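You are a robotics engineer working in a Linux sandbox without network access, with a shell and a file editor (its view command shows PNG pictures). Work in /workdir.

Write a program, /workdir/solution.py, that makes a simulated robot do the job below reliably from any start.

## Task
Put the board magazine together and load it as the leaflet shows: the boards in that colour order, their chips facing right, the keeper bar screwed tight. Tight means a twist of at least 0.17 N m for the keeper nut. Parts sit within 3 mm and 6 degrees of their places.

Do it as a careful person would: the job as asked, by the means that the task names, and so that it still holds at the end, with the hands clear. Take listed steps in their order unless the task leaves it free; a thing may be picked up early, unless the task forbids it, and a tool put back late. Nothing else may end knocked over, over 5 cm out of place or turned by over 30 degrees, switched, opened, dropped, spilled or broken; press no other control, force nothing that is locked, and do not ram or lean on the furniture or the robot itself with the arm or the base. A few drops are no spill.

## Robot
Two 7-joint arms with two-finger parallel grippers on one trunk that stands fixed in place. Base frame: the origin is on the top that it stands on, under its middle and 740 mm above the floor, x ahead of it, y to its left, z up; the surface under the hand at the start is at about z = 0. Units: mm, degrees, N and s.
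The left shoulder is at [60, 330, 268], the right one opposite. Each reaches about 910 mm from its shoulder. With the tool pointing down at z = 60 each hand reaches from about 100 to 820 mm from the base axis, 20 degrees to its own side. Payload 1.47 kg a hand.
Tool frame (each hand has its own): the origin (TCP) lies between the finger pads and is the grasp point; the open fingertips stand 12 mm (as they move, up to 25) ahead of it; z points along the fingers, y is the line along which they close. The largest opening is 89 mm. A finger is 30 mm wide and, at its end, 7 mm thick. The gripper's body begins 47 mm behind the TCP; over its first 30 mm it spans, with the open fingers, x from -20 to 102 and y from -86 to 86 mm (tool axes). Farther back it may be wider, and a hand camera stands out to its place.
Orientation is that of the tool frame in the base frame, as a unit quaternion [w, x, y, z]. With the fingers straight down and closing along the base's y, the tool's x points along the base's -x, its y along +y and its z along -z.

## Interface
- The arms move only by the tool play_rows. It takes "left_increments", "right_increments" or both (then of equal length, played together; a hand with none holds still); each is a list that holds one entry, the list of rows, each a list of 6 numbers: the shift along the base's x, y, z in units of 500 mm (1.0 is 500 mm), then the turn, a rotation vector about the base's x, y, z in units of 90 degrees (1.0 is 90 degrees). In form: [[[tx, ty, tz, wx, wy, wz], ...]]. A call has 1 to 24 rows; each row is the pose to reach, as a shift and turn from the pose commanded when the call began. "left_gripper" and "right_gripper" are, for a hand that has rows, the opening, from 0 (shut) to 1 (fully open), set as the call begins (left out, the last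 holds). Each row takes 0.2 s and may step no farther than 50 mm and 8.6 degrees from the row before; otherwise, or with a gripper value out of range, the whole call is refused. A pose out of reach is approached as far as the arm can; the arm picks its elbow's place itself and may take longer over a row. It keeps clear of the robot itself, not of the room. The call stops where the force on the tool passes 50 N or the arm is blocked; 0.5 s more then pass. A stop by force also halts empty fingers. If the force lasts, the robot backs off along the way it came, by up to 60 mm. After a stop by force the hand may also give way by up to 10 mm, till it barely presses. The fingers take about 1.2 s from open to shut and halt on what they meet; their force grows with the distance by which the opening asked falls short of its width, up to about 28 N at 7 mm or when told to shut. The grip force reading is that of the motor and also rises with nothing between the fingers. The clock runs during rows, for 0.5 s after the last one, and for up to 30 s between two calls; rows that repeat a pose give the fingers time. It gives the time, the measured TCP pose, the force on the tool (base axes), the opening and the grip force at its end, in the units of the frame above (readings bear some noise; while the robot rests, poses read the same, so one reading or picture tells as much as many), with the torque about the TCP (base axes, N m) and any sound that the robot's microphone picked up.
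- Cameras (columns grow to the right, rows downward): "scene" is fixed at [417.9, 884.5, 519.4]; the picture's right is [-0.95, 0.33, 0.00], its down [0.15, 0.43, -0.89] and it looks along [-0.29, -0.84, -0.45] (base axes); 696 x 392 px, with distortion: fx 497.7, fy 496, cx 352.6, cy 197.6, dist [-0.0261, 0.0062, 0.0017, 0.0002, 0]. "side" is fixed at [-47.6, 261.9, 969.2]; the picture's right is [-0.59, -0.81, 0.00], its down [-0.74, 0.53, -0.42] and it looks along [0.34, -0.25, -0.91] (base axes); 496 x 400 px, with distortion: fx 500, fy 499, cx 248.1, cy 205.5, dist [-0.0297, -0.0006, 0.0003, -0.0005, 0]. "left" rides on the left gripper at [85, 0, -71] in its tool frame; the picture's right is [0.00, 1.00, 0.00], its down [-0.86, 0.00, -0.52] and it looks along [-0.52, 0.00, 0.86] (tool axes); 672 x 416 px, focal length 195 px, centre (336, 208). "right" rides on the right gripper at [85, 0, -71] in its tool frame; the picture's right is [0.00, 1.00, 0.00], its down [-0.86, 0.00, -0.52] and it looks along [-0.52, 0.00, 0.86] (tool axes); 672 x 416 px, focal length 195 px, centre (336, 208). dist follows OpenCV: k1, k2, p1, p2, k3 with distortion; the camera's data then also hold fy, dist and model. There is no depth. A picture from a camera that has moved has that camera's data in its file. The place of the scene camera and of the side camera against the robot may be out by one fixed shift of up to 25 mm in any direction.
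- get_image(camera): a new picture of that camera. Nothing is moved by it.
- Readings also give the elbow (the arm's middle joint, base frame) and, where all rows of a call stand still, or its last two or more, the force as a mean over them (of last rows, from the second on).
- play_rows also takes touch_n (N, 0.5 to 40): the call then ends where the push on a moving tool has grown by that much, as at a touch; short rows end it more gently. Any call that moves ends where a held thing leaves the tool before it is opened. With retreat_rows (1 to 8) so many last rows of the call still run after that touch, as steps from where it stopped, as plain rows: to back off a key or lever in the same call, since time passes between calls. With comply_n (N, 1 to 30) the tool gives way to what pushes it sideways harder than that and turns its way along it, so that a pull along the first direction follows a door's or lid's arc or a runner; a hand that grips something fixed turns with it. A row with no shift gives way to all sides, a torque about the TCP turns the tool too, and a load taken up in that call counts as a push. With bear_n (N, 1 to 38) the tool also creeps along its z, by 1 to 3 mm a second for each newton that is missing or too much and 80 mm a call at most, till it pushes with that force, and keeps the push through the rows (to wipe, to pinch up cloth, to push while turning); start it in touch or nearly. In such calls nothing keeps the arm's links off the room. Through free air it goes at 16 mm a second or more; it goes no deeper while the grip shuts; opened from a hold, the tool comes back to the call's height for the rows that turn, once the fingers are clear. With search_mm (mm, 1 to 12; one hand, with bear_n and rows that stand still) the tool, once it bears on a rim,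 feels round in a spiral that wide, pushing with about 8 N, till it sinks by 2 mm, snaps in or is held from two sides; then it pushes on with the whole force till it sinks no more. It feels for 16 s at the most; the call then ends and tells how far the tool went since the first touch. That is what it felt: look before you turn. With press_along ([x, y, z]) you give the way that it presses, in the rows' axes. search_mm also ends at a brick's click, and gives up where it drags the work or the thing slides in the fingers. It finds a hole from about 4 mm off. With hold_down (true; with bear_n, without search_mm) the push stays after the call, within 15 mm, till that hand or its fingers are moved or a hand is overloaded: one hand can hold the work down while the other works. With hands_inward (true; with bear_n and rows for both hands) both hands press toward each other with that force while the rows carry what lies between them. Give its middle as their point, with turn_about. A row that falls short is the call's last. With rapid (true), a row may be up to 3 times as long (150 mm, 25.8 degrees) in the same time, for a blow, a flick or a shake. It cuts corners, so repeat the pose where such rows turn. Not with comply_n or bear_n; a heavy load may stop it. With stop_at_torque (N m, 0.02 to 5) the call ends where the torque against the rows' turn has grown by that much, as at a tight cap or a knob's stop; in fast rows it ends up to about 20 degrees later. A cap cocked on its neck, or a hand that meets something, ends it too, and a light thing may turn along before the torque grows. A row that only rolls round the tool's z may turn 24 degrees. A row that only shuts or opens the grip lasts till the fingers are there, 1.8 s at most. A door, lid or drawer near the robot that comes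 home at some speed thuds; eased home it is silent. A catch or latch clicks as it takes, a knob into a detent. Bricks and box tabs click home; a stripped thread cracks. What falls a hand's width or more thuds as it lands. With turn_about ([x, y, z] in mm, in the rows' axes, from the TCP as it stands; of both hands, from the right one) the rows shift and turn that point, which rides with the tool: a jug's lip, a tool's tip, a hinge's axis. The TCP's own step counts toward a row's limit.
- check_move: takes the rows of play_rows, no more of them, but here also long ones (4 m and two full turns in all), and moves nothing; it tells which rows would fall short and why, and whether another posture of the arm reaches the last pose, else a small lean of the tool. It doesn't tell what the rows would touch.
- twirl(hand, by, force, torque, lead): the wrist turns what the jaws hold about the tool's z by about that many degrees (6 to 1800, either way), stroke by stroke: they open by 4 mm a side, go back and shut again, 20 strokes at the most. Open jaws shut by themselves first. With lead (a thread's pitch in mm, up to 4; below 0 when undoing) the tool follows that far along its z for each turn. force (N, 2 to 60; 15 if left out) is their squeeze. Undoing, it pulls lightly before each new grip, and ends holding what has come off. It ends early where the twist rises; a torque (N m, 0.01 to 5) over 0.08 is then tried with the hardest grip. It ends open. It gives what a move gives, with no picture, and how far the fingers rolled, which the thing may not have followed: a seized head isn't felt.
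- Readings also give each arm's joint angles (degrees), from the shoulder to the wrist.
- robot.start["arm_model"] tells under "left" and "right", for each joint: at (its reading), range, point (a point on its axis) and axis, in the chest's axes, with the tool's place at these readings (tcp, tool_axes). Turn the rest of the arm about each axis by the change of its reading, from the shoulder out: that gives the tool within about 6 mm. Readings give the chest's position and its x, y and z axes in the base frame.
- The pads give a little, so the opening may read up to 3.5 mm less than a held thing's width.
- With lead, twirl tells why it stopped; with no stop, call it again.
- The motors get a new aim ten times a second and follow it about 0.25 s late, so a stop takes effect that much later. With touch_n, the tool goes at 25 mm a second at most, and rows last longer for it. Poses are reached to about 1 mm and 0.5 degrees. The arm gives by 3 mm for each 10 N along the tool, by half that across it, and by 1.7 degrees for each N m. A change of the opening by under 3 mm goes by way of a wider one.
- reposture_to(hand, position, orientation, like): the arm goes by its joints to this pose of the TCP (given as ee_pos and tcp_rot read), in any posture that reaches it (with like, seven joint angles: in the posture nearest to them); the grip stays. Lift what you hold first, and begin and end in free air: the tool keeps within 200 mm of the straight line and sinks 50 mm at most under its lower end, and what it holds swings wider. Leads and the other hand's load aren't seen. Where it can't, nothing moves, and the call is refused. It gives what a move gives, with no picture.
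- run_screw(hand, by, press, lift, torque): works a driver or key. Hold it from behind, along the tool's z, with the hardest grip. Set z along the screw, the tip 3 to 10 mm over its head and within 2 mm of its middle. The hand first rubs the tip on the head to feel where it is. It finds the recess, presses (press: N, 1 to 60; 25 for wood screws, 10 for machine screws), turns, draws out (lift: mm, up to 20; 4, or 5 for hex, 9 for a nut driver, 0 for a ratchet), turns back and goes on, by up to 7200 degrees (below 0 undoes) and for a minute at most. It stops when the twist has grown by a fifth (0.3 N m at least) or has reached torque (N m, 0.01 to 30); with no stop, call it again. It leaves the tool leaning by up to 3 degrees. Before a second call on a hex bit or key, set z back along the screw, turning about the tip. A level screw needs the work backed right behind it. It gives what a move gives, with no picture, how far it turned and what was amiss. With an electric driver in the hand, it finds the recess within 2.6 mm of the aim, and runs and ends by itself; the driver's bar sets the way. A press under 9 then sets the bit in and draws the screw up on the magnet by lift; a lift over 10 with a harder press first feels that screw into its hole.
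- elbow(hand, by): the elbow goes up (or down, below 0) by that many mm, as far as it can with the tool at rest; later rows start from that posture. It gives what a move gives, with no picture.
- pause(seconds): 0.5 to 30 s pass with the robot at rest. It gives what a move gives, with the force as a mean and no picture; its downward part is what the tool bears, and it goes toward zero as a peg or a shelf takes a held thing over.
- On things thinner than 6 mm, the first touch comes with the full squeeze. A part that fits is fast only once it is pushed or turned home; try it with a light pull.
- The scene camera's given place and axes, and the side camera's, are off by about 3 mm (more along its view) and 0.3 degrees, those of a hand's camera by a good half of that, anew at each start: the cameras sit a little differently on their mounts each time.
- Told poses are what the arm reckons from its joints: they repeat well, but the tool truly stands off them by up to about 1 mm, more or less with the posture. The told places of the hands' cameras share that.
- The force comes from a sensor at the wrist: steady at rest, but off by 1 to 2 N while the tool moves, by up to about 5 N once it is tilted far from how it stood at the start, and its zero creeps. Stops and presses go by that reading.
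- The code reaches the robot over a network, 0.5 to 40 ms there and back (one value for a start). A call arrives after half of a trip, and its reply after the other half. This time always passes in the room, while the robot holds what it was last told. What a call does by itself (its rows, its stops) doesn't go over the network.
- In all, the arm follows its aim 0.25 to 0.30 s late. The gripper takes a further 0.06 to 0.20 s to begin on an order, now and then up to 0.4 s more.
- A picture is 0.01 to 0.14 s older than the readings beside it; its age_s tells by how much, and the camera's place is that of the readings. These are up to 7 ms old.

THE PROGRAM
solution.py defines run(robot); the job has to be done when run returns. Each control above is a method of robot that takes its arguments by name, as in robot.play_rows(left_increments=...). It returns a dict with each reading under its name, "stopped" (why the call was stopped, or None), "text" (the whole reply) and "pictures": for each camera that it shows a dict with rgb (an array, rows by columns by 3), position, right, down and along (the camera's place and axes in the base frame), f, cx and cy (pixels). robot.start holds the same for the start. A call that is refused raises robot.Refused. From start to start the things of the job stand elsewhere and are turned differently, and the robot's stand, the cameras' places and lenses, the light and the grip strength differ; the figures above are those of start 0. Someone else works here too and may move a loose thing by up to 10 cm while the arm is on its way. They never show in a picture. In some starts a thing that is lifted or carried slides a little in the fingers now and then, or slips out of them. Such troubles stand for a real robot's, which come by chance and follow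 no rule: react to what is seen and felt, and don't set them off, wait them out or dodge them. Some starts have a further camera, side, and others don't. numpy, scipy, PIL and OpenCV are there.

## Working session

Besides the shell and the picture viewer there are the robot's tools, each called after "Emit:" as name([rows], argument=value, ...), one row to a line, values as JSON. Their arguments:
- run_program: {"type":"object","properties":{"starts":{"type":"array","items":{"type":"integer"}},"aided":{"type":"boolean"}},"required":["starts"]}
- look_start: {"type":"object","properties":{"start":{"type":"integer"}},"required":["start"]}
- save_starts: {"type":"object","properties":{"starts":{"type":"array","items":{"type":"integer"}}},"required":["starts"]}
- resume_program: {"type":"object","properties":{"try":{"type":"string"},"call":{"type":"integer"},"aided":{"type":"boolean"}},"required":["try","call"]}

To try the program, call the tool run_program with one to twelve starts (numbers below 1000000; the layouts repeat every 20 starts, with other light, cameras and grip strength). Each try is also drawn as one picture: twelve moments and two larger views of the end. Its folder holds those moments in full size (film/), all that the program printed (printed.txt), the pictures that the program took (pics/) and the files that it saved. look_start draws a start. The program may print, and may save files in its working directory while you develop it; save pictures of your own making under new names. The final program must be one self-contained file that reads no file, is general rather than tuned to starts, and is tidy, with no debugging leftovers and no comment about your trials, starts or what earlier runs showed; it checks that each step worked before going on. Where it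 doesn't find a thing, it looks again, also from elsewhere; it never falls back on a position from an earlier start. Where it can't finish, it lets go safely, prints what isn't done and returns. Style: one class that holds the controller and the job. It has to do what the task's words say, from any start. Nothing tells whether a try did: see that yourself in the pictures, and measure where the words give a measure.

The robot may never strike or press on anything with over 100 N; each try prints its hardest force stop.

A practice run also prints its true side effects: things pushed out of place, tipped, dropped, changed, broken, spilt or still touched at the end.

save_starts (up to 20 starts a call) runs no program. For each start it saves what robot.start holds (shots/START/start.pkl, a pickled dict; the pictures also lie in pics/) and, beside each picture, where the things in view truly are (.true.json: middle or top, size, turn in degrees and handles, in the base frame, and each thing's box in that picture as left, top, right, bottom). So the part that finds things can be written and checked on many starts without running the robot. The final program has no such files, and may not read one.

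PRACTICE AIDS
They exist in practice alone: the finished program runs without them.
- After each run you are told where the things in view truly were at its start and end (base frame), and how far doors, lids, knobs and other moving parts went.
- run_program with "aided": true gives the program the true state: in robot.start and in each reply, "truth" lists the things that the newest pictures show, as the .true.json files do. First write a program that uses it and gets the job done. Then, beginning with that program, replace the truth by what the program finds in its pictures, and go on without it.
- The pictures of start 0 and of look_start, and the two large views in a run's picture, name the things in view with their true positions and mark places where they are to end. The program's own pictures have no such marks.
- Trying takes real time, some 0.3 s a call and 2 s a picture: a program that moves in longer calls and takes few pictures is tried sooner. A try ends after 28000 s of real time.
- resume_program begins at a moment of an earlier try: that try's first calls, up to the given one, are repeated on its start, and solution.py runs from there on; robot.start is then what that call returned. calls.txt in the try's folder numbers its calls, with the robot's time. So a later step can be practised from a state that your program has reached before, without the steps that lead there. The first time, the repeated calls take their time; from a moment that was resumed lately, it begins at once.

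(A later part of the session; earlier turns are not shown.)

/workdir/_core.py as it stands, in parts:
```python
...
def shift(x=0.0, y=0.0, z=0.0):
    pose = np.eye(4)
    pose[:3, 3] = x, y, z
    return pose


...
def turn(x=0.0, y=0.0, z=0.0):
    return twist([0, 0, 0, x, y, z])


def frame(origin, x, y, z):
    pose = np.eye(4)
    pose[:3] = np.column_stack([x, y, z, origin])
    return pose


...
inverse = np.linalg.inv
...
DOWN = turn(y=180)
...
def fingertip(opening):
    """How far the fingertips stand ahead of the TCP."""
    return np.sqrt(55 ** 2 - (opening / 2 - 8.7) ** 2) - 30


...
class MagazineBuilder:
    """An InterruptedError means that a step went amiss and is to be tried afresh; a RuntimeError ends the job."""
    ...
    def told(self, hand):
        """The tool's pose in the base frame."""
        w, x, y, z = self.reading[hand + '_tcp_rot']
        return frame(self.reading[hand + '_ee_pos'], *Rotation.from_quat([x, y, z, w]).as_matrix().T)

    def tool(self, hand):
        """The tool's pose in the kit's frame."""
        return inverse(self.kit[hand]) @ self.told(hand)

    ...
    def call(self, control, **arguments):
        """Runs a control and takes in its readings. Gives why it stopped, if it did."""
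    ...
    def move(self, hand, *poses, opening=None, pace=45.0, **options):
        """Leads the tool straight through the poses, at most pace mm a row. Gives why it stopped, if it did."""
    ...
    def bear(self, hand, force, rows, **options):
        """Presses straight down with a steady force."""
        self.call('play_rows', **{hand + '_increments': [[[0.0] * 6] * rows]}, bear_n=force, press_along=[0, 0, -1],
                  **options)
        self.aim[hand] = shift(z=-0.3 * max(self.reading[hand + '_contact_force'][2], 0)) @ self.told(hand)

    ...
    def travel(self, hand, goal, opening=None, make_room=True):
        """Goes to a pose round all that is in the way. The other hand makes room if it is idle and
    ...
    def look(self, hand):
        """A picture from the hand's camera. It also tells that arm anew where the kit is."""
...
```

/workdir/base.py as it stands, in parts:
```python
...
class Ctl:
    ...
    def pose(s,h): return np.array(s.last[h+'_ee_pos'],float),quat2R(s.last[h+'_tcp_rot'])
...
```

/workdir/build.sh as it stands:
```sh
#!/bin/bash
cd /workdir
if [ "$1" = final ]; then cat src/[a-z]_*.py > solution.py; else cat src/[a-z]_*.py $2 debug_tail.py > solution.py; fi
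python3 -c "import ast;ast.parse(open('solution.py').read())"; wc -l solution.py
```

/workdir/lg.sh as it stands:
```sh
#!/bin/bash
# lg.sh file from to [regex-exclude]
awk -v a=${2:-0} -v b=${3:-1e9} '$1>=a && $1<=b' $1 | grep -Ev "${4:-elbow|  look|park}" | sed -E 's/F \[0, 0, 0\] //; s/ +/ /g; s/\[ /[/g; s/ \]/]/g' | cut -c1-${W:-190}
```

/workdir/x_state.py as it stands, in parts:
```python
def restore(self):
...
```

```bash
cd /workdir && sed -n 430,830p src/d_job.py
```

```text
    # ------------------------------------------------------------ picking up

    def confirm(self, item, view):
        """Refines the part's pose by a picture from just above it, and which way a board faces."""
        known, guesses, pivot = self.things(item), [item.pose], foot_of(item)
        if pivot is None:
            pivot, spread = shift(*item.pose[:3, 3]), (2, 2, 1.5 if item.hand else 0.2, 0.4, 0.4, 1.5)
        else:
            spread = (1, 0.2, 0.3, 4, 0.3, 0.3)
            if item.kind is BOARD:
                guesses.append(item.pose @ turn(z=180))
        compare(view, known)
        pose, seen, support = ranked_fits([view], item.solids, known, guesses, spread, pivot)[0]
        if seen < 0.35 or support <= 0 and not item.hand:
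            item.sure = item.hand is not None
            raise InterruptedError(f'the {item.kind.name} is not where it was')
        turned = length(step_between(item.pose, pose)[3:]) > 90
        item.pose = pose
        if item.hand:
            item.hold = inverse(self.tool(item.hand)) @ pose
        if turned:
            raise InterruptedError(f'the {item.kind.name} faces the other way')

    def take(self, item, plan):
        """Closes a hand on the part, be it on the table or in the other hand."""
        hand, grasp, giver = plan.hand, plan.grasp, item.hand
        self.travel(hand, steadied(item) @ grasp.pose @ shift(z=-HOVER), max(plan.opening, grasp.width + 14))
        self.confirm(item, self.look(hand))
        pose = steadied(item)
        tool, top = pose @ grasp.pose, (0, 0, item.kind.half[2])
        if foot_of(item) is not None and grasp.placing:
            astride = tool @ shift(z=moved(inverse(grasp.pose), top)[2] + 7 - fingertip(plan.opening))
            askew = shift(*(moved(item.pose, top) - moved(pose, top)))
            self.move(hand, askew @ astride @ shift(z=-15))
            self.move(hand, askew @ astride, pace=4, touch_n=6)
            self.move(hand, astride, astride, astride, opening=plan.opening)
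        else:
            self.move(hand, tool @ shift(z=-35), tool @ shift(z=-18), opening=plan.opening, pace=10)
        self.move(hand, tool, pace=3, touch_n=6)
        short = moved(inverse(self.tool(hand)), tool[:3, 3])[2]
        if short < 5:
            self.grip(hand, 0)
        if short >= 5 or not -4 < self.opening(hand) - grasp.width < 3:
            self.let_go(hand, plan.opening)
            item.sure = giver is not None
            raise self.setback(f'the fingers did not get hold of the {item.kind.name}')
        off = untwist(inverse(self.tool(hand)) @ tool) * (1, 0, 1, 0, 1, 0)
        item.hand, item.grasp, item.hold = hand, grasp, twist(off) @ inverse(grasp.pose)
        if giver:
            self.let_go(giver, self.opening(giver) + 16, 90)
        else:
            self.move(hand, shift(z=25) @ self.tool(hand), pace=10)

    def let_go(self, hand, opening, back=HOVER):
        item = self.load(hand)
        if item:
            item.hand = None
        self.grip(hand, opening)
        self.move(hand, self.tool(hand) @ shift(z=-back), pace=15)

    def choose_meeting(self, item):
        """A pose in which the hand holds the part between the arms such that the other can see and take it."""
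        giver, taker, side = item.hand, OTHER[item.hand], SIDE[item.hand]
        around, spots = self.surroundings(giver, other=PARKED), []
        for yaw, lean, roll in product((0, 30, 60), (90, 60, 30), range(0, 360, 30)):
            held = turn(z=side * yaw) @ turn(x=-side * lean) @ DOWN @ turn(z=roll) @ item.hold
            awkward = 4 * (1 + held[:3, 2] @ unit(np.array((0.2, 0.4 * side, -0.9))))
            for x, y, z in product((300, 380), (60, -20, 140), (260, 330)) if awkward < 2.7 else ():
                pose = inverse(self.kit[giver]) @ frame((x, -side * y, z), *held[:3, :3].T)
                tool = pose @ inverse(item.hold)
                joints = self.reach(giver, tool, tool @ shift(z=-90))
                if joints is not None and self.room(giver, joints, around, 31) > 30:
                    hidden = 2 * abs(pose[2, 1]) * item.kind.thin
                    spots.append((strain(joints) + abs(joints[4]) / 60 + awkward + hidden + self.variety(), pose, tool))
        for _, pose, tool in sorted(spots, key=lambda spot: spot[0])[:40]:
            joints = self.reach(giver, tool)
            if self.free_at(giver, tool, around, 30) and self.choose_grasp(item, pose, [taker], joints):
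                return tool
        return None

    def hand_over(self, item):
        """Holds the part between the arms, looks which way round it is, and takes it with the other hand."""
        giver, taker = item.hand, OTHER[item.hand]
        meeting = self.choose_meeting(item)
        if meeting is None:
            return self.lay_down(item)
        self.travel(giver, meeting)
        self.station(taker, item.pose)
        views = self.look_with_both()
        item.pose = best_by_edges(views, item.solids, self.things(item), flips_of(item.kind, item.pose),
                                  (3, 1, 3, 2, 4, 2), self.tool(giver))[0]
        item.hold = inverse(self.tool(giver)) @ item.pose
        plan = self.choose_grasp(item, item.pose, [taker], self.joints(giver))
        if plan is None:
            raise self.setback(f'the {item.kind.name} has to be held another way')
        self.take(item, plan)

    # ------------------------------------------------------------ putting in

    def check_hold(self, item):
        """Sees with both cameras how the part sits in the fingers. The pads leave it free only to slide and turn
        between them. A nut may have turned far, and a part that had gone astray may be the other way round."""
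        views, tool, known = self.look_with_both(), self.tool(item.hand), self.things(item)
        tilt, pads = 0.12 if item.kind.thin else 1, tool @ shift(z=15)
        starts = [(1.5, 0), (6, 0), *((6, angle) for angle in (-60, -40, -20, 20, 40, 60) if item.kind is NUT)]
        near, *others = (fit_pose(views, item.solids, known, stepped(item.pose, np.r_[0, 0, 0, angle * tool[:3, 1]]),
                                  (free, 0.7, free, tilt, free, tilt), pads) for free, angle in starts)
        far = max(others, key=lambda fit: fit[1])
        pose, seen = far if far[1] > near[1] + 0.08 else near
        if item.store is None and item.kind is not NUT:
            pose, seen = best_by_edges(views, item.solids, known, flips_of(item.kind, pose),
                                       (1.5, 0.7, 1.5, tilt, 1.5, tilt), pads)
        if seen < 0.35:
            raise self.setback(f'the {item.kind.name} cannot be made out in the fingers')
        turned = length(step_between(item.pose, pose)[3:])
        item.pose, item.hold = pose, inverse(tool) @ pose
        if turned > 12:
            raise InterruptedError(f'the {item.kind.name} has turned in the fingers')

    def line_up(self, item, seat):
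        """Brings the held part just above its seat, by what the cameras show."""
        for gap in (10, 6, 6):
            self.check_hold(item)
            error = step_between(seat.goal, item.pose)
            self.move(item.hand, shift(z=item.kind.stroke + gap) @ seat.goal @ inverse(item.hold), pace=12)
            if gap < 10 and length(error[:2]) < 1.2 and length(error[3:]) < (4 if item.kind is NUT else 1):
                return

    def lower(self, item, seat):
        """Lets the part down into its seat, and tells whether it went in. A thin part that catches is first
        shifted the way the rim pushes it; after that the hand feels for the seat in a spiral."""
        hand, kind = item.hand, item.kind
        remedies = ['shift'] * 2 * kind.thin + ['feel'] * 2 * kind.search
        bottom, over = seat.drop or -3, seat.goal @ inverse(item.hold)

        def height():
            return item.pose[2, 3] - seat.goal[2, 3]

        for _ in range(8):
            if length((over @ item.hold - seat.goal)[:2, 3]) > 4.5:
                return False
            if not self.move(hand, shift(z=bottom) @ over, pace=2, touch_n=5):
                return True
            caught = height()
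            if caught > seat.drop + 1.5:
                self.bear(hand, 8, 4)
            if height() < seat.drop + 1.5:
                return True
            if caught - height() > 1.5:
                continue
            if height() < kind.stroke - kind.needed or not remedies:
                break
            across = (self.kit[hand] @ seat.goal)[:3, 1] @ self.reading[hand + '_contact_force']
            if remedies.pop(0) == 'shift' and (abs(across) > 0.8 or not kind.search):
                over = shift(*np.sign(across) * 0.8 * seat.goal[:3, 1]) @ over
                self.move(hand, shift(z=height() + 4) @ over)
            else:
                self.bear(hand, 10, 2, search_mm=3)
                over = shift(z=-height()) @ self.tool(hand)
        return height() < kind.stroke - kind.needed

    def put_in(self, item):
        """Carries the held part to its seat, lowers it and lets go. If it is held badly, gets a new hold."""
        hand, kind = item.hand, item.kind
        if not item.grasp.placing:
            return self.hand_over(item)
        seat = self.choose_seat(item, hand, item.grasp, item.hold, self.joints(hand)[6])
        if seat:
            self.travel(hand, shift(z=kind.stroke + 25) @ seat.goal @ inverse(item.hold))
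            face = heading(self.tool(hand)) + 90 * (kind is NUT)
            self.station(OTHER[hand], shift(*seat.goal[:3, 3] + kind.stroke * Z) @ turn(z=face))
            self.line_up(item, seat)
            seat = self.choose_seat(item, hand, item.grasp, item.hold, 0, [seat.goal])
        if seat is None:
            return self.lay_down(item)
        if not self.lower(item, seat):
            self.move(hand, shift(z=kind.stroke + 15) @ self.tool(hand), pace=10)
            raise self.setback(f'the {kind.name} did not go in')
        self.let_go(hand, item.grasp.width + 6)
        item.pose = seat.goal
        self.inspect(item)

    def inspect(self, item):
        """Measures how the part stands after it was let go."""
        views = self.look_with_both()
        item.pose, seen = fit_pose(views, item.solids, self.things(item), item.pose, (1, 0.7, 5, 1.2, 2, 0.5))
        item.sure = seen > 0.35

    def press_home(self, item):
        """Presses the part down with shut fingers, and so feels whether it is all the way in."""
        top, shut = item.goal @ shift(z=item.kind.half[2] + fingertip(0)), hand_solids(0)
        ways = [(hand, top @ turn(z=yaw) @ DOWN) for hand in HANDS for yaw in (0, 90, 180, 270)]
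        ways = [(hand, tool) for hand, tool in ways if clearance(placed(tool, shut), self.things(item), 2) > 1
                and self.tightness(hand, self.reach(hand, tool), self.surroundings(hand, other=PARKED), 1) < np.inf]
        if ways:
            hand, tool = min(ways, key=lambda way: length(step_between(self.tool(way[0]), way[1])))
            self.travel(hand, shift(z=error_of(item)[0][2] + 25) @ tool, 0)
            self.bear(hand, 10, 24)
            item.sure = abs((self.tool(hand) - tool)[2, 3]) < 3.5
            item.pose = item.goal if item.sure else item.pose
            self.move(hand, tool @ shift(z=-HOVER), pace=15)

    def lay_down(self, item):
        """Lowers the held part onto a free spot of the table beside the kit, and lets it go."""
        hand, side = item.hand, SIDE[item.hand]
        around, self.setbacks = self.surroundings(hand, other=PARKED), self.setbacks + 1
        for y, x, yaw in product((470, 520, 420), (60, 160, -20), (90, 0, 180, 270)):
            lean = 35 * (item.kind.thin and abs(item.hold[1, 1]) > 0.7)
            tool = shift(x, side * y, 400) @ turn(z=yaw) @ turn(x=lean) @ DOWN
            load = joined(placed(tool @ item.hold, item.solids), placed(tool, hand_solids(self.opening(hand))))
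            rest = shift(z=-clearance(load, GROUND[:1], 500))
            if clearance(placed(rest, load), around.things[around.things['paint'] != 'table']) > 30 and all(
                    self.free_at(hand, shift(z=z) @ rest @ tool, around, 12) for z in (30, 90)):
                self.travel(hand, shift(z=30) @ rest @ tool)
                self.move(hand, shift(z=-4) @ rest @ tool, pace=3, touch_n=5)
                item.sure = False
                return self.let_go(hand, min(self.opening(hand) + 30, FULL_OPENING))
        raise RuntimeError(f'there is no room to lay the {item.kind.name} down')

    def install(self, item):
        """Brings a part from wherever it is to its place, starting afresh after each mishap."""
        self.setbacks, self.caution, pressed = 0, 0.0, False
        for _ in range(20):
            try:
                if item.hand:
                    pressed = False
                    self.put_in(item)
                elif not item.sure:
                    self.locate(item)
                elif is_home(item):
                    item.pose = shift(*error_of(item)[0] * item.kind.play) @ item.goal
                    return
                elif stands_high(item) and not pressed:
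                    pressed = True
                    self.press_home(item)
                else:
                    plan = self.choose_grasp(item, steadied(item), HANDS)
                    if plan is None:
                        raise RuntimeError(f'the {item.kind.name} lies where no hand can take it')
                    self.take(item, plan)
            except InterruptedError as mishap:
                print(f'{mishap}; trying again')
        raise RuntimeError(f'the {item.kind.name} could not be put in')

    def tighten(self, nut):
        """Runs a nut that stands on its stud down to the bar and twists it tight."""
        on_stud = shift(*nut.goal[:2, 3], nut.pose[2, 3]) @ turn(z=180) @ DOWN @ shift(z=4.5 - fingertip(24))
        options = [(strain(joints), hand) for hand in HANDS
                   for joints in [self.reach(hand, on_stud @ shift(z=-HOVER), on_stud)] if joints is not None]
        if not options:
            raise RuntimeError('a stud is out of reach')
        hand = min(options)[1]
        self.park(OTHER[hand])
        self.travel(hand, on_stud @ shift(z=-HOVER), 38)
        self.look(hand)
        self.move(hand, on_stud @ shift(z=-18))
        self.move(hand, on_stud, pace=4, touch_n=6)
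        tight = any('rose to the torque' in self.call('twirl', hand=hand, by=1800, force=15, torque=NUT_TWIST, lead=1)
                    for _ in range(3))
        self.let_go(hand, 38)
        nut.pose = shift(*nut.goal[:2, 3], NUT_HOME)
        self.station(OTHER[hand], nut.pose)
        self.inspect(nut)
        return tight and nut.sure and nut.pose[2, 3] < NUT_HOME + 2

    # ------------------------------------------------------------ the job

    def take_stock(self):
        """Finds the kit, the leaflet and the parts, and learns how the cameras sit on the hands."""
        self.walls = [part(WALL, wall_solids(), shift(146 + 17.4 * s, 0, 8) @ turn(z=-90 * s) @ turn(x=3) @ shift(z=36),
                           shift(WALL_X * s, 0, 50) @ turn(z=-90 * s)) for s in (-1, 1)]
        self.plates = [part(PLATE, plate_solids(), shift(-36, 225 * s, 30) @ turn(z=90)) for s in SIDES]
        self.boards = [part(BOARD, board_solids('robot'), shift(x, y * s, 8) @ turn(x=4) @ shift(z=44))
                       for s in SIDES for y in (200, 280) for x in (46, 126)]
        self.bar = part(BAR, bar_solids(), shift(88, 0, 20) @ turn(z=90), shift(z=121) @ turn(z=90))
        self.nuts = [part(NUT, nut_solids(), None) for _ in SIDES]
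        self.parts = [*self.walls, *self.plates, *self.boards, self.bar, *self.nuts]
        views = []
        for hand in HANDS:
            own = self.overview(hand)
            if len(own) < 2:
                own += self.overview(hand)
            if len(own) < 2:
                raise RuntimeError('the kit is nowhere to be seen')
            self.mount[hand] = calibrate(own)
            self.kit[hand] = own[-1].told @ self.mount[hand] @ inverse(own[-1].pose)
            views += own
        self.read_order(views)
        self.read_racks(views)
        for nut in self.nuts:
            self.identify(nut, views)

    def read_order(self, views):
        """Reads the leaflet in all pictures, and from closer by till two readings agree."""
        readings = list(filter(None, map(read_leaflet, views)))
        for x, y in ((100, -100), (130, -30), (130, -170), (70, 40), (130, 110), (70, -240)):
            hand = 'right' if moved(self.kit['right'], (x, y, 0))[1] < 60 else 'left'
            pose = shift(x, y, 300) @ turn(y=-12) @ DOWN
            if self.reach(hand, pose) is None:
                continue
            self.travel(hand, pose, FULL_OPENING)
            reading = read_leaflet(self.look(hand))
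            if reading:
                self.leaflet = placed(reading[0], LEAFLET)
                if any(reading[1] == other[1] for other in readings):
                    self.order = reading[1]
                    return print('the leaflet shows', ', '.join(self.order))
                readings.append(reading)
        raise RuntimeError('the leaflet could not be read')

    def read_racks(self, views):
        """The colour of each board, by the vote of the pictures in which nothing hides it."""
        for board in self.boards:
            points = moved(board.pose, [(x, 0, z) for x in (-14, -7, 0, 7, 14) for z in (20, 27, 34, 40)])
            known = self.things(board)
            votes = [colour_at(view, points) for view in views if
                     (cast(view.pose[:3, 3], points - view.pose[:3, 3], joined(known, view.robot))[0] > 1).all()]
            if not set(votes) & set(COLOURS):
                votes = [colour_at(view, points) for view in self.look_around(board.pose[:3, 3], 130)]
            board.colour = max(COLOURS, key=votes.count)
            board.solids = board_solids(board.colour)
        if sorted(board.colour for board in self.boards) != sorted(self.order):
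            raise RuntimeError('the boards in the racks do not match the leaflet')

    def across_walls(self, y, z):
        """The place of a plate or a board that spans the walls as they truly stand."""
        near, far = (wall.pose[1, 3] for wall in self.walls)
        return shift(0, y + (near + far) / 2, z) @ turn(z=np.degrees((far - near) / (2 * WALL_X)))

    def build_walls(self):
        for wall in self.walls:
            self.install(wall)

    def fit_plates(self):
        for plate, side in zip(self.plates, SIDES):
            plate.goal = self.across_walls(side * PLATE_Y, 64)
            self.install(plate)

    def load_boards(self):
        """The left four and then the right four, each from the middle outward. A board comes from the far
        rack if it can, which leaves the near hand free to watch it."""
        for groove in (3, 2, 1, 0, 4, 5, 6, 7):
            board = min((board for board in self.boards if board.goal is None and board.colour == self.order[groove]),
                        key=lambda board: (board.pose[1, 3] * GROOVES[groove] > 0, -abs(board.pose[1, 3])))
            board.goal = self.across_walls(GROOVES[groove], 72)
            self.install(board)

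    def lay_bar(self):
        self.install(self.bar)

    def screw_nuts(self):
        self.nuts.sort(key=lambda nut: np.inf if nut.pose is None else -nut.pose[1, 3])
        for nut, side in zip(self.nuts, SIDES):
            nut.goal = shift(0, side * STUD_Y, NUT_STARTED)
            for _ in range(3):
                self.install(nut)
                try:
                    if self.tighten(nut):
                        break
                except InterruptedError as mishap:
                    print(f'{mishap}; trying again')
            else:
                raise RuntimeError('a keeper nut could not be tightened')

    def clear_hands(self):
        """Lays down what a hand still holds, and parks both hands."""
        for hand in sorted(HANDS, key=lambda hand: self.load(hand) is None):
            for _ in range(3):
                try:
                    if self.load(hand):
                        self.lay_down(self.load(hand))
                    self.park(hand)
                    break
                except (RuntimeError, InterruptedError) as trouble:
                    print(trouble)

    def do_job(self):
        steps = [('taking stock', self.take_stock), ('the walls', self.build_walls),
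                 ('the end plates', self.fit_plates), ('the boards', self.load_boards),
                 ('the keeper bar', self.lay_bar), ('the keeper nuts', self.screw_nuts)]
        try:
            while steps:
                steps[0][1]()
                steps.pop(0)
            print('the magazine is built, loaded and screwed tight')
        except (RuntimeError, InterruptedError) as trouble:
            print(f'stopped, as {trouble}. Not done:', ', '.join(name for name, _ in steps))
        self.clear_hands()


def run(robot):
    MagazineBuilder(robot).do_job()
```

```bash
cd /workdir && cat debug_tail.py x_drop.py mkres.py dev.py t_id.py ed.py; wc x_state.py
```

```text
# ---- development only: logging
import pickle, time, traceback
np.set_printoptions(precision=1, suppress=True, linewidth=200)
_LOG = open(globals().get('LOGNAME', 'log.txt'), 'w')
_VIEWS = []
_B = [None]
def _log(*a): print(f"{_B[0].reading['t']:7.1f} {time.process_time():5.0f}", *a, file=_LOG, flush=True)
def _name(it): return it.kind.name.split()[-1] + str([i for i, p in enumerate(_B[0].parts) if p is it][0])
def _p(T): return None if T is None else untwist(T)
def _wrap(name, before=None, after=None):
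    inner = getattr(MagazineBuilder, name)
    def outer(self, *a, **k):
        _B[0] = self
        if before: before(self, *a, **k)
        try: r = inner(self, *a, **k)
        except (InterruptedError, RuntimeError) as e:
            if not getattr(e, 'logged', 0): _log('!!', name, e); e.logged = 1
            raise
        if after: after(self, r, *a, **k)
        return r
    setattr(MagazineBuilder, name, outer)
def _after_call(self, r, control, **k):
    h = k.get('hand') or ('left' if 'left_increments' in k else 'right'); R = self.reading
    o = {x: v for x, v in k.items() if 'increments' not in x and x not in ('hand', 'press_along', 'position', 'orientation', 'like') and 'gripper' not in x}
    if r or o or control[0] == 'r' or length(R[h + '_contact_force']) > 3 or h + '_gripper' in k:
        _log('   ', h[0], control[:5], o or '', self.tool(h)[:3, 3], 'F', R[h + '_contact_force'], 'op', R[h + '_opening'], [round(j) for j in R[h + '_joint angles']], r[:110], R.get('fingers rolled', ''))
_wrap('call', after=_after_call)
def _after_look(self, v, hand):
    _VIEWS.append(dict(t=self.reading['t'], hand=hand, rgb=v.raw, told=v.told, pose=v.pose, robot=v.robot, focal=v.focal, centre=v.centre, leaflet=self.leaflet,
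                       parts=[(p.kind.name, getattr(p, 'colour', None), p.pose, p.hand) for p in self.parts], truth=v.truth, kit=self.kit[hand]))
    _log('  look', len(_VIEWS) - 1, hand[0], v.matched, v.pose[:3, 3], 'kit', np.array2string(_p(self.kit[hand]), precision=2))
_wrap('look', after=_after_look)
_mv = make_view
def make_view(picture):
    v = _mv(picture); v.raw = picture['rgb']; v.truth = None; return v
_fp = fit_pose
def fit_pose(views, solids, others, guess, spread, pivot=None, spacing=2.0):
    pose, seen = _fp(views, solids, others, guess, spread, pivot, spacing)
    caller = traceback.extract_stack(limit=2)[0].name
    if (caller == 'inspect' or traceback.extract_stack(limit=3)[0].name == 'check_hold' and caller == '<genexpr>') or (caller == 'register' and seen < 0.7):
        _log('  fit', caller, len(views), round(seen, 2), 'moved', _p(inverse(guess) @ pose), 'at', _p(pose))
    return pose, seen
_lk = ranked_fits
def ranked_fits(views, solids, known, guesses, spread, pivot=None):
    R = _lk(views, solids, known, guesses, spread, pivot)
    for r in R[:1 + (len(R) > 2)]: _log('  likeliest', len(views), len(guesses), _p(r[0]), 'lean', round(lean_of(r[0])), round(r[1], 2), round(r[2]))
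    return R
_cal = calibrate
def calibrate(views):
    m = _cal(views); _log('mount', np.array2string(_p(m), precision=2), [np.array2string(_p(v.told @ m @ inverse(v.pose)), precision=2) for v in views]); return m
_wrap('install', before=lambda s, it: _log('INSTALL', _name(it), getattr(it, 'colour', ''), 'goal', _p(it.goal)), after=lambda s, r, it: _log('HOME', _name(it), error_of(it)[0], round(error_of(it)[1], 1)))
_wrap('take', before=lambda s, it, p: _log('take', _name(it), p.hand, 'cost', round(p.cost, 1), 'op', p.opening, 'w', p.grasp.width, 'tip', moved(p.grasp.pose, (0, 0, fingertip(p.grasp.width))), 'z', (it.pose @ p.grasp.pose)[:3, 2] * 10, 'x', (it.pose @ p.grasp.pose)[:3, 0] * 10))
_wrap('lower', before=lambda s, it, seat: _log('lower drop', seat.drop, 'hold change', _p(it.grasp.pose @ it.hold)), after=lambda s, r, it, seat: _log('lowered', r, step_between(seat.goal, it.pose)))
for _n in ('locate', 'hand_over', 'tighten', 'lay_down', 'press_home'): _wrap(_n, before=lambda s, it, n=_n: _log(n.upper(), _name(it)), after=lambda s, r, it, n=_n: _log(n, 'gave', r, _p(it.pose)))
_wrap('park', before=lambda s, h: _log('park', h))
_wrap('read_racks', after=lambda s, r, v: _log('racks', [b.colour for b in s.boards], s.order))
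def run(robot):
    b = _B[0] = MagazineBuilder(robot)
    try: b.do_job()
    finally:
        for v in _VIEWS: v['rgb'] = cv2.imencode('.jpg', v['rgb'], [cv2.IMWRITE_JPEG_QUALITY, 97, cv2.IMWRITE_JPEG_SAMPLING_FACTOR, 0x111111])[1]
        pickle.dump(_VIEWS, open(globals().get('VIEWNAME', 'views.pkl'), 'wb'))
def _why(self, r, hand, goal, opening):
    if r is not None: return
    final = self.reach(hand, goal)
    if final is None: return _log('  noroute: goal out of reach', hand, _p(goal))
    A = self.surroundings(hand); O = joined(A.things, A.robot); out = []
    for J in (self.joints(hand), final):
        B = self.body(hand, J)[2:]; gaps = np.array([[clearance(B[i:i+1], O[j:j+1], 20) for j in range(len(O))] for i in range(len(B))])
        i, j = np.unravel_index(gaps.argmin(), gaps.shape)
        out += [J.round(), 'room', round(self.room(hand, J, A, 30, opening), 1), 'piece', i, 'vs', O['paint'][j], O['box'][j, :3, 3], gaps.min().round(1), '|']
    _log('  noroute', hand, 'from', self.tool(hand)[:3, 3], 'to', goal[:3, 3], *out)
_wrap('route', after=_why)
_be = best_by_edges
def best_by_edges(views, solids, known, guesses, spread, pivot):
    F = [fit_pose(views, solids, known, g, spread, pivot) for g in guesses]; S = [edge_score(views, placed(f[0], solids), known) for f in F]
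    k = int(np.argmax(S)); _log('  edges', len(views), k, np.round(S).astype(int), _p(F[k][0]), 'lean', round(lean_of(F[k][0])), round(F[k][1], 2)); return F[k]
_mvi = MagazineBuilder.move
def _move(self, hand, *poses, **k):
    try: return _mvi(self, hand, *poses, **k)
    except InterruptedError as e:
        if 'did not get' in str(e): _log('!! move', e, 'goal', _p(poses[-1]), 'at', _p(self.tool(hand)), self.joints(hand).round(), self.joints(OTHER[hand]).round(), self.reading['text'][:200].replace('\n', ' ')); e.logged = 1
        raise
MagazineBuilder.move = _move
for _n in ('put_in', 'travel'): _wrap(_n)


# ---- development only: lets parts fall on purpose, to test the recovery
_RNG = [None]; _DROPS = {}
_trv = MagazineBuilder.travel
def _travel(self, hand, goal, opening=None, make_room=True):
    item = self.load(hand)
    if _RNG[0] is None:
        r = _RNG[0] = np.random.default_rng(int(self.robot.start['pictures']['left']['rgb'].sum()) % 100000)
        for i in [*r.choice([0, 1, 99]).reshape(1), r.choice([2, 3]), *r.choice(range(4, 12), 2, replace=False), r.choice([12, 99]), r.choice([13, 14])]:
            _DROPS[int(i)] = r.uniform(0.1, 0.95)
        print('drops', _DROPS)
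    i = [k for k, p in enumerate(self.parts) if p is item]
    if i and i[0] in _DROPS:
        way = self.route(hand, goal, self.opening(hand))
        if way:
            path = path_through([self.tool(hand), *way, goal], 5); n = int(_DROPS.pop(i[0]) * len(path))
            self.move(hand, *path[:n][::5], path[n])
            _log('DROP', _name(item), _p(item.pose)); item.hand, item.sure = None, False
            self.grip(hand, min(self.opening(hand) + 12, 88)); raise InterruptedError('dropped on purpose')
    return _trv(self, hand, goal, opening, make_room)
MagazineBuilder.travel = _travel
_ins = MagazineBuilder.install
def _install(self, item):
    try: _ins(self, item)
    except RuntimeError as e:
        print('FAILED', _name(item), e); _log('FAILED', _name(item), e)
        if item.kind is WALL or item.kind is NUT: raise
        if item.hand: self.lay_down(item)
MagazineBuilder.install = _install
# mkres.py RUN time : writes x_state.py, which restores the builder as it was at the last view before that time
from dev import *
from dev import _RUNS
run=sys.argv[1]; t=float(sys.argv[2]); load(run,0); D=[d for d in _RUNS[run] if d['t']<=t+.05]; last=D[-1]
L=lambda a: None if a is None else np.round(a,5).tolist()
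kit={h:[d for d in D if d['hand']==h][-1] for h in HANDS}
S=start(int(run.split('start')[1])%20)
calls=[l.split() for l in open(f'runs/{run}/calls.txt')]
open('x_state.py','w').write(f'''

def restore(self):
    self.parts=[]
    try: self.overview=None; self.take_stock()
    except TypeError: del self.overview
    self.kit={{h:squared(np.array(k)) for h,k in { {h:L(d['kit']) for h,d in kit.items()} }.items()}}
    self.mount={{h:squared(np.array(k)) for h,k in { {h:L(inverse(d['told'])@d['kit']@d['pose']) for h,d in kit.items()} }.items()}}
    self.leaflet=LEAFLET.copy(); self.leaflet['box']={L(last['leaflet']['box'])}; self.order='green green blue red green blue blue red'.split()
    for it,(c,p) in zip(self.parts,{[(p[1],L(p[2])) for p in last['parts']]}):
        it.pose=None if p is None else squared(np.array(p)); it.sure=p is not None
        if c: it.colour,it.solids=c,board_solids(c)
''')
print(last['t'],[ (i,untwist(p[2]).round().tolist()) for i,p in enumerate(last['parts']) if p[2] is not None and i in map(int,sys.argv[3:])])
import pickle,sys,time,importlib.util,glob
open('/workdir/_core.py','w').write(''.join(open(f).read() for f in sorted(glob.glob('/workdir/src/[a-z]_*.py'))))
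from _core import *
np.set_printoptions(precision=2,suppress=True,linewidth=200)
from truth import truth
def start(s): return pickle.load(open(f'/workdir/shots/{s}/start.pkl','rb'))
def origin(s):
    b=[t for t in truth(s) if t['name']=='keeper bar'][0]['centre']; return np.array([b[0]-88,b[1],0.])
def tpose(p,R): return frame(p,*np.array(R).T)
def qpose(p,q): return tpose(p,Rotation.from_quat([*q[1:],q[0]]).as_matrix())
def initial():
    P=[]
    for x,y,c in [(46,-200,'green'),(46,-280,'green'),(126,-280,'blue'),(126,-200,'red'),(126,280,'green'),(46,280,'blue'),(126,200,'blue'),(46,200,'red')]:
        P.append((shift(x,y,8)@turn(x=4)@shift(z=44),board_solids(c)))
    for s in (1,-1): P.append((shift(-36,s*225,30)@turn(z=90),plate_solids()))
    P.append((shift(129.5,0,44)@turn(z=90),wall_solids())); P.append((shift(162.5,0,44)@turn(z=-90),wall_solids()))
    P.append((shift(88,0,20)@turn(z=90),bar_solids()))
    return P
def draw(view,solids,others,sc=2,sp=3,im=None,col=(0,255,255)):
    if im is None: im=cv2.resize(np.clip(255*(view.rgb[:,:,::-1]/255)**.8,0,255).astype(np.uint8),None,fx=sc,fy=sc,interpolation=cv2.INTER_CUBIC)
    for p in outline(view,solids,others,sp)[1]:
        q=np.round((p+.5)*sc-.5).astype(int); im[max(q[1],0):q[1]+1+(sc>1),max(q[0],0):q[0]+1+(sc>1)]=col
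    return im
def from_truth(t,O):
    n=t['name']; c=np.array(t['centre'])-O
    if 'wall' in n:
        T=shift(*c)@turn(z=t['yaw'])@shift(y=1.5); return T,wall_solids()
    if 'plate' in n: return shift(*c)@turn(z=t['yaw']),plate_solids()
    if 'finished board' in n:
        T=shift(*c)@turn(z=t['yaw'])@turn(x=4 if t['tilt']>=4 else 0)@shift(y=1.65); return T,board_solids(n.split()[0])
    if n=='keeper bar': return shift(*c)@turn(z=90),bar_solids()
    if n=='keeper nut': return shift(*c),nut_solids()
def crop_montage(ims,cols):
    while len(ims)%cols: ims.append(ims[0]*0)
    return np.vstack([np.hstack(ims[i:i+cols]) for i in range(0,len(ims),cols)])
KINDS={k.name:k for k in (WALL,PLATE,BOARD,BAR,NUT)}
def solids_of(name,col): return {'wall':wall_solids,'end plate':plate_solids,'keeper bar':bar_solids,'keeper nut':nut_solids}[name]() if name!='board' else board_solids(col or 'robot')
_RUNS={}
def load(run,k):
    if run not in _RUNS: _RUNS[run]=pickle.load(open(f'/workdir/runs/{run}/views.pkl' if '_' in run else f'/workdir/m/views{run}.pkl','rb'))
    d=_RUNS[run][k]; T=d['told']
    v=make_view(dict(rgb=cv2.imdecode(d['rgb'],1),position=T[:3,3],right=T[:3,0],down=T[:3,1],along=T[:3,2],f=d['focal'],cx=d['centre'][0]+.5,cy=d['centre'][1]+.5))
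    v.pose,v.robot,v.leaflet,v.kit,v.hand,v.t=d['pose'],d['robot'],d['leaflet'],d['kit'],d['hand'],d['t']
    v.parts=[SimpleNamespace(kind=KINDS[n],solids=solids_of(n,c),pose=p,hand=h,colour=c) for n,c,p,h in d['parts']]
    return v
def things(v,*wo): return joined(KIT,KIT_FITTINGS,v.leaflet,*(placed(p.pose,p.solids) for i,p in enumerate(v.parts) if p.pose is not None and i not in wo))
def crop(v,im,at,sc,w,h):
    c=((project(v,np.array(at,float))[0]+.5)*sc).astype(int); c=np.clip(c,0,im.shape[1::-1])+800; im=cv2.copyMakeBorder(im,800,800,800,800,0)
    return im[c[1]-h//2:c[1]+h//2,c[0]-w//2:c[0]+w//2]
def label(im,t): return cv2.putText(im.copy(),str(t),(4,14),0,.5,(255,255,255),1)
from dev import *
from plan import R
def ident(run,ks,i):
    V=[load(run,k) for k in ks]; r=R(); r.start=dict(start(0)); b=MagazineBuilder(r)
    b.leaflet=V[-1].leaflet; b.parts=[part(p.kind,p.solids,p.pose) for p in V[-1].parts]; it=b.parts[i]; it.pose=None; it.store=shift(146-17.4,0,8)@turn(z=90)@turn(x=3)@shift(z=36) if i==0 else None
    t=time.time(); ok=b.identify(it,V); print(run,ks,ok,ok and (untwist(it.pose),round(lean_of(it.pose))),round(time.time()-t,1)); return it,V
if __name__=='__main__':
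    for run in ('015_start44','015_start47','015_start56'):
        ident(run,range(8,11),0)
    ident('015_start44',range(14,20),0); ident('015_start51',range(15,18),0)
class Ed:
    def __init__(s,p): s.p='/workdir/'+p; s.s=open(s.p).read()
    def rep(s,a,b):
        assert s.s.count(a)==1,(s.s.count(a),a); s.s=s.s.replace(a,b); return s
    def span(s,a,b,new):
        i=s.s.index(a); j=s.s.index(b,i+1); s.s=s.s[:i]+new+s.s[j:]; return s
    def save(s): open(s.p,'w').write(s.s)
  12  399 3266 x_state.py
```

```bash
cd /workdir && sed -n 70,90p runs/017_start102/calls.txt | cut -c1-150; cat x_state.py | cut -c1-200; W=170 ./lg.sh runs/017_start102/log.txt 120 215 "zzz" | tail -30; cat t_at.py t_v.py plan.py
```

```text
70 156.4 s play_rows
71 156.4 s get_image
72 161.5 s play_rows
73 161.5 s get_image
74 184.1 s play_rows
75 185.2 s play_rows
76 185.3 s get_image
77 190.6 s play_rows
78 191.5 s play_rows
79 191.5 s get_image
80 196.9 s play_rows
81 201.4 s play_rows
82 201.4 s get_image
83 223.8 s play_rows
84 225.7 s play_rows


def restore(self):
    self.parts=[]
    try: self.overview=None; self.take_stock()
    except TypeError: del self.overview
    self.kit={h:squared(np.array(k)) for h,k in {'left': [[0.99999, 0.00323, -0.00238, 234.3443], [-0.00323, 0.99999, 0.00066, 69.67904], [0.00238, -0.00065, 1.0, 0.3009], [0.0, 0.0, 0.0, 1.0]], 'righ
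    self.mount={h:squared(np.array(k)) for h,k in {'left': [[1.0, 0.00093, -0.00122, 0.42046], [-0.00093, 1.0, 0.00053, 0.0926], [0.00122, -0.00053, 1.0, -0.92559], [0.0, 0.0, 0.0, 1.0]], 'right': [[1
    self.leaflet=LEAFLET.copy(); self.leaflet['box']=[[[74.17897, 9.18337, -1.73039, 294.38068], [-3.24698, 209.79911, 0.07574, 27.94626], [128.60477, 0.0, 1.0, 131.60477], [0.0, 0.0, 0.0, 1.0]], [[94
    for it,(c,p) in zip(self.parts,[(None, [[0.0, -1.0, 0.0, -38.3], [1.0, 0.0, 0.0, -0.06107], [0.0, 0.0, 1.0, 50.0], [0.0, 0.0, 0.0, 1.0]]), (None, [[0.01433, 0.03317, -0.99935, 5.27092], [-0.99987,
        it.pose=None if p is None else squared(np.array(p)); it.sure=p is not None
        if c: it.colour,it.solids=c,board_solids(c)
 141.4 27 LOCATE wall1
 145.1 27 r play_ [46.8 1. 230.4] F [-0.3, -0.3, 0.0] op 88.7 [54, -2, 7, 119, 0, 63, 31] 
 145.1 27 look 15 r True [123.4 41.7 304.6] kit [233.54 70.74 -0.41 -0.13 -0.19 -0.1]
 150.5 27 r play_ [-11.7 -1.5 214.] F [-0.4, -0.3, 0.6] op 88.7 [69, -7, 7, 128, -18, 60, -73] 
 155.4 27 r play_ [-50.4 1. 208.6] F [-0.2, -0.4, 0.7] op 88.7 [75, -10, 10, 134, -29, 57, -139] 
 156.4 27 r play_ [-50.4 1.1 208.6] F [-0.4, -0.6, 0.7] op 88.7 [75, -10, 10, 134, -29, 57, -139] 
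 156.4 28 look 16 r True [-126.3 -73. 254.9] kit [236.72 72.15 0.34 0.24 0.07 0.02]
 161.5 28 r play_ [46.6 1.6 229.7] F [0.0, -0.1, 0.3] op 88.7 [61, -2, 0, 118, 0, 63, -90] 
 161.5 28 look 17 r True [-25.9 46.9 303.4] kit [235.34 70.3 0.22 0.09 -0.17 -0.07]
 161.5 41 likeliest 3 14 [5.3 -0.5 32. 70. 71.4 68.7] lean 92 0.76 3869
 161.5 41 likeliest 3 14 [5.3 -0.4 31.7 69.7 71.3 68.6] lean 92 0.73 3860
 161.5 45 edges 3 2 [430 -646 491 -597] [5.3 -0.5 32. 68. -67.5 -69.3] lean 88 0.68
 184.1 45 r play_ [5. -0.1 168.5] F [0.0, -0.2, 0.1] op 88.7 [59, -2, 7, 129, 0, 53, 36] 
 185.2 46 r play_ [5.1 -0. 168.7] F [-0.1, -0.2, 0.0] op 88.7 [59, -2, 7, 129, 0, 53, 36] 
 185.2 46 fit register 1 0.64 moved [-1.8 0.5 -0. -0.1 -0.2 -0.] at [-1.8 0.5 -0. -0.1 -0.2 -0.]
 185.2 46 look 18 r True [82.6 41.9 242.2] kit [233.54 70.82 -0.04 -0.07 -0.15 -0.1]
 190.6 46 r play_ [5.8 -1. 168.3] F [0.1, -0.2, 0.3] op 88.7 [54, -2, 11, 129, 0, 53, 156] 
 191.5 46 r play_ [5.4 0.3 168.] F [0.1, -0.3, 0.2] op 88.7 [55, -2, 12, 129, 0, 53, 156] 
 191.5 46 look 19 r True [2.9 -86.7 242.] kit [234.81 71.85 0.21 0.11 -0.16 -0.05]
 196.9 46 r play_ [4.3 -0.5 168.1] F [-0.1, -0.1, 0.3] op 88.7 [54, -2, 12, 129, 0, 53, 26] 
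 201.4 46 r play_ [4.9 -0.4 168.4] F [0.0, -0.2, 0.2] op 88.7 [54, -2, 12, 129, 0, 52, -84] 
 201.4 47 look 20 r True [-70. 45.4 241.4] kit [234.73 70.26 0.55 0.09 -0.18 -0.03]
 201.4 59 likeliest 3 14 [-5.2 -1. 27.9 69.1 72.3 66.1] lean 92 0.41 2141
 201.4 59 likeliest 3 14 [-5.2 -0.9 32.8 69.3 -68.7 -69.3] lean 90 0.45 1875
 201.4 63 edges 3 2 [-47 -1112 37 -1327] [-5.4 -1.1 28. 67.1 -69.2 -67.4] lean 89 0.35
 201.4 63 locate gave None [-5.4 -1.1 28. 67.1 -69.2 -67.4]
 201.4 63 FAILED wall1 the wall lies where no hand can take it
 201.4 63 !! install the wall lies where no hand can take it
 201.4 63 park left
 201.4 63 park right
from dev import *
# t_at.py scale  RUN:view:x,y,z ... crops round a point
sc=float(sys.argv[1]); ims=[]
for a in sys.argv[2:]:
    run,ks,at=a.split(':')
    for k in map(int,ks.split(',')):
        v=load(run if '_' in run else '017_start'+run,k)
        im=cv2.resize(np.clip(255*(v.rgb[:,:,::-1]/255)**.8,0,255).astype(np.uint8),None,fx=sc,fy=sc,interpolation=cv2.INTER_CUBIC)
        ims.append(label(crop(v,im,eval(at),sc,400,300),f'{run} {k}'))
cv2.imwrite('v/a.png',crop_montage(ims,4))
from dev import *
run=sys.argv[1]; i=int(sys.argv[2]); sc=int(sys.argv[3]); ims=[]
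for k in map(int,sys.argv[4:]):
    v=load(run,k); p=v.parts[i]; pose=p.pose
    for kk in range(k+1,k+4):
        if pose is None: pose=load(run,kk).parts[i].pose
    im=draw(v,placed(pose,p.solids),things(v,i),sc,4); ims.append(label(crop(v,im,pose[:3,3],sc,480,360),f'{k} {v.hand}'))
cv2.imwrite('v/a.png',crop_montage(ims,3))
from dev import *
class R:
    class Refused(Exception): pass
def builder(S):
    r=R(); r.start=dict(start(S)); b=MagazineBuilder(r)
    for h in HANDS: b.kit[h]=shift(*origin(S))
    try: b.overview=lambda h: (_ for _ in ()).throw(StopIteration); b.take_stock()
    except (StopIteration,RuntimeError): pass
    for bd in b.boards: bd.solids=board_solids('red')
    lf=[t for t in truth(S) if 'leaf' in t['name']]
    L=shift(*(lf[0]['centre'][:2]-origin(S)[:2]),4)@turn(z=lf[0]['yaw']+90)@shift(x=-96.5) if lf else shift(215,20,4)
    b.leaflet=placed(L,LEAFLET)
    return b
def show(b,it,hands=HANDS):
    out=''
    for h in hands:
        p=b.choose_grasp(it,steadied(it),[h])
        if p is None: out+=f' {h[0]}: none'.ljust(44); continue
        T=steadied(it)@p.grasp.pose; j=b.reach(h,T); s=b.choose_seat(it,h,p.grasp,inverse(p.grasp.pose),0)
        out+=f" {h[0]}: {p.cost:4.1f} op{p.opening:.0f} lean{lean_of(T@DOWN):.0f} J4 {j[3] if j is not None else 0:.0f} drop {s.drop if s else '-'} sc {s.cost if s else 0:.1f}".ljust(44)
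    return out
if __name__=='__main__':
    seen=set()
    for S in range(20):
        o=tuple(origin(S).round()[:2])
        if o in seen: continue
        seen.add(o); b=builder(S); print('layout',S,o)
        for w in b.walls: print('  wall ',show(b,w)); w.pose=w.goal
        for p,s in zip(b.plates,SIDES): p.goal=b.across_walls(s*PLATE_Y,64); print('  plate',show(b,p)); p.pose=p.goal
        for i,g in zip((6,2,7,3,4,0,5,1),(3,2,1,0,4,5,6,7)): p=b.boards[i]; p.goal=b.across_walls(GROOVES[g],72); (g in(0,)) and print('  board',show(b,p)); p.pose=p.goal
        print('  bar  ',show(b,b.bar))
```

```bash
cd /workdir && cat > x_t.py <<'EOF'


def _job(self):
    restore(self); h = 'right'; it = self.walls[1]
    it.pose = shift(5.3, -0.5, 32) @ it.pose @ shift(*-inverse(it.pose)[:3, :3] @ it.pose[:3, 3]) if 0 else frame((5.3, -0.5, 32), *it.pose[:3, :3].T)
    top = shift(10, 0, 35 + fingertip(0)) @ turn(z=90) @ DOWN
    self.look(h)
    self.travel(h, shift(z=40) @ top, 0)
    self.look(h)
    self.move(h, shift(z=8) @ top)
    self.move(h, shift(z=-10) @ top, pace=3, touch_n=5)
    self.bear(h, 5, 4)
    for d in ((15, 0), (15, 0), (0, 20), (0, -20)):
        rows = [[d[0] / 500 * k / 5, d[1] / 500 * k / 5, 0, 0, 0, 0] for k in range(1, 6)]
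        self.call('play_rows', **{h + '_increments': [rows]}, bear_n=5, press_along=[0, 0, -1])
        print(self.reading['text'][:400])
        self.look(h)
    self.aim[h] = self.told(h)
    self.move(h, shift(z=100) @ self.tool(h))
    self.look(h)
MagazineBuilder.do_job = _job
EOF
cat x_state.py x_t.py > x_tt.py; ./build.sh dev x_tt.py
```

```text
1796 solution.py
```

Emit:
resume_program(try="017_start102", call=81)

```text
start 102: the program ran to its end; ended at 225 s after 17 calls; force stops 0; side effects: none; picture: runs/018_start102/film.png
truly, at the start (base frame, mm): grooved wall middle [394.0, 70.0, 44.0], turned -90.0 degrees; grooved wall middle [366.0, 70.0, 44.0], turned 90.0 degrees; green finished board middle [360.0, 346.0, 52.0], turned 0.0 degrees; green finished board middle [280.0, -134.0, 52.0], turned 0.0 degrees; blue finished board middle [360.0, -214.0, 52.0], turned 0.0 degrees; red finished board middle [280.0, 266.0, 52.0], turned 0.0 degrees; green finished board middle [280.0, -214.0, 52.0], turned 0.0 degrees; blue finished board middle [280.0, 346.0, 52.0], turned 0.0 degrees; blue finished board middle [360.0, 266.0, 52.0], turned 0.0 degrees; red finished board middle [360.0, -134.0, 52.0], turned 0.0 degrees; end plate middle [198.0, 295.0, 30.0], turned -90.0 degrees; end plate middle [198.0, -155.0, 30.0], turned -90.0 degrees; keeper bar middle [322.0, 70.0, 20.0], turned -90.0 degrees; keeper nut middle [463.0, 398.0, 7.0], turned 125.0 degrees; keeper nut middle [396.0, -268.0, 15.0], turned -56.0 degrees; board magazine leaflet middle [550.0, 98.0, 133.0], turned -93.0 degrees
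truly, at the end (base frame, mm): grooved wall middle [253.0, 63.0, 32.0], turned -90.0 degrees; grooved wall middle [197.0, 70.0, 50.0], turned 90.0 degrees; green finished board middle [360.0, 345.0, 52.0], turned 0.0 degrees; green finished board middle [280.0, -135.0, 52.0], turned 0.0 degrees; blue finished board middle [360.0, -215.0, 52.0], turned 0.0 degrees; red finished board middle [280.0, 265.0, 52.0], turned 0.0 degrees; green finished board middle [280.0, -215.0, 52.0], turned 0.0 degrees; blue finished board middle [280.0, 345.0, 52.0], turned 0.0 degrees; blue finished board middle [360.0, 265.0, 52.0], turned 0.0 degrees; red finished board middle [360.0, -135.0, 52.0], turned 0.0 degrees; end plate middle [198.0, 295.0, 30.0], turned -90.0 degrees; end plate middle [198.0, -155.0, 30.0], turned -90.0 degrees; keeper bar middle [322.0, 70.0, 20.0], turned -90.0 degrees; keeper nut middle [463.0, 398.0, 7.0], turned 125.0 degrees; keeper nut middle [396.0, -268.0, 15.0], turned -56.0 degrees; magazine base middle [234.0, 70.0, 72.0], turned -90.0 degrees
t: 218.0
left_ee_pos: [326.1, 176.5, 806.4]
left_tcp_rot: [0.14, 0.813, -0.219, 0.52]
left_contact_force: [-0.2, -0.8, 0.8]
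left_torque: [0.09, 0.1, 0.14]
left_opening: 69.9
left_finger_force: 0.1
left_joint angles: [28.6, -35.0, 0.3, 78.1, 1.3, 71.8, -0.8]
left_elbow: [-50.0, 389.8, 537.9]
right_ee_pos: [259.2, 74.0, 60.0]
right_tcp_rot: [-0.001, 0.708, -0.706, 0.0]
right_contact_force: [-2.0, -0
t: 219.7
left_ee_pos: [326.1, 176.5, 806.4]
left_tcp_rot: [0.14, 0.813, -0.219, 0.52]
left_contact_force: [-0.2, -0.7, 0.8]
left_torque: [0.07, 0.09, 0.13]
left_opening: 69.9
left_finger_force: 0.0
left_joint angles: [28.6, -35.0, 0.3, 78.1, 1.3, 71.8, -0.8]
left_elbow: [-50.0, 389.8, 537.9]
right_ee_pos: [275.4, 72.0, 59.8]
right_tcp_rot: [0.001, -0.706, 0.708, 0.0]
right_contact_force: [-1.8, -0
t: 221.4
left_ee_pos: [326.1, 176.5, 806.4]
left_tcp_rot: [0.14, 0.813, -0.219, 0.52]
left_contact_force: [-0.1, -0.8, 0.7]
left_torque: [0.08, 0.09, 0.14]
left_opening: 69.9
left_finger_force: 0.1
left_joint angles: [28.6, -35.0, 0.3, 78.0, 1.3, 71.9, -0.8]
left_elbow: [-50.0, 389.8, 537.9]
right_ee_pos: [275.7, 90.8, 60.3]
right_tcp_rot: [0.001, -0.706, 0.708, -0.002]
right_contact_force: [0.6, 
t: 223.1
left_ee_pos: [326.1, 176.5, 806.4]
left_tcp_rot: [0.14, 0.813, -0.219, 0.52]
left_contact_force: [-0.1, -0.8, 0.9]
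left_torque: [0.09, 0.11, 0.14]
left_opening: 69.9
left_finger_force: 0.0
left_joint angles: [28.6, -35.0, 0.3, 78.1, 1.3, 71.8, -0.8]
left_elbow: [-50.0, 389.8, 537.9]
right_ee_pos: [274.9, 73.9, 60.0]
right_tcp_rot: [0.002, -0.707, 0.707, -0.001]
right_contact_force: [-0.4,
```

```bash
cd /workdir && W=170 ./lg.sh runs/018_start102/log.txt 0 300 "zzz" | tail -22; python3 t_at.py 1.5 018_start102:1,2,3,4,5,6:20,0,35
```

```text
 201.4 1 look 0 r True [-70.1 45.4 241.4] kit [234.9 70.29 0.47 0.11 -0.16 -0.03]
 207.9 1 r play_ [8. 1.5 144.5] F [-0.1, -0.3, 0.3] op 0.0 [51, 1, 14, 131, 0, 48, 46] 
 212.4 1 r play_ [10.3 -0.5 98.9] F [0.0, 0.0, 0.1] op 0.0 [51, 6, 14, 134, -2, 41, 157] 
 212.4 1 look 1 r True [9.4 -89.4 172.5] kit [234.43 72.11 0.06 -0. -0.14 -0.07]
 215.1 1 r play_ {'touch_n': 5} [10.2 0.4 59.9] F [-0.2, -0.4, 0.5] op 0.0 [52, 12, 14, 134, -5, 35, 159] stopped in row 5 (right hand): the force on the tool changed by 
 216.4 1 r play_ {'bear_n': 5} [10.5 0.7 59.8] F [-1.1, -0.3, 4.1] op 0.0 [52, 12, 14, 134, -5, 34, 159] 
 218.0 1 r play_ {'bear_n': 5} [24.9 1.9 59.9] F [-2.0, -0.3, 6.5] op 0.0 [51, 13, 13, 133, -5, 35, 157] 
 218.0 1 look 2 r True [22.1 -85.7 133.9] kit [235.54 73.06 -0.41 0.1 0.03 0.03]
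 219.7 1 r play_ {'bear_n': 5} [39.8 -1. 60.2] F [-1.8, -0.5, 5.8] op 0.0 [50, 14, 12, 131, -5, 35, 156] 
 219.7 1 look 3 r True [39.1 -86.4 133.4] kit [234.81 71.88 -0.07 0.14 -0.05 0.08]
 221.4 1 r play_ {'bear_n': 5} [41. 19. 60.3] F [0.6, -4.0, 6.6] op 0.0 [51, 16, 12, 128, -6, 37, 157] 
 221.4 1 look 4 r True [38.9 -67.8 134.2] kit [234.84 72.05 -0.4 0.16 -0.02 0.17]
 223.1 1 r play_ {'bear_n': 5} [40.1 1.9 60.4] F [-0.4, 1.3, 4.6] op 0.0 [50, 14, 12, 131, -5, 35, 156] 
 223.1 2 look 5 r True [39.2 -84.1 133.3] kit [234.34 71.42 0.35 0.17 -0.08 0.1]
 224.6 2 look 6 r True [38.3 -86.5 231.6] kit [234.86 71.8 0.14 -0. -0.04 -0.02]
```

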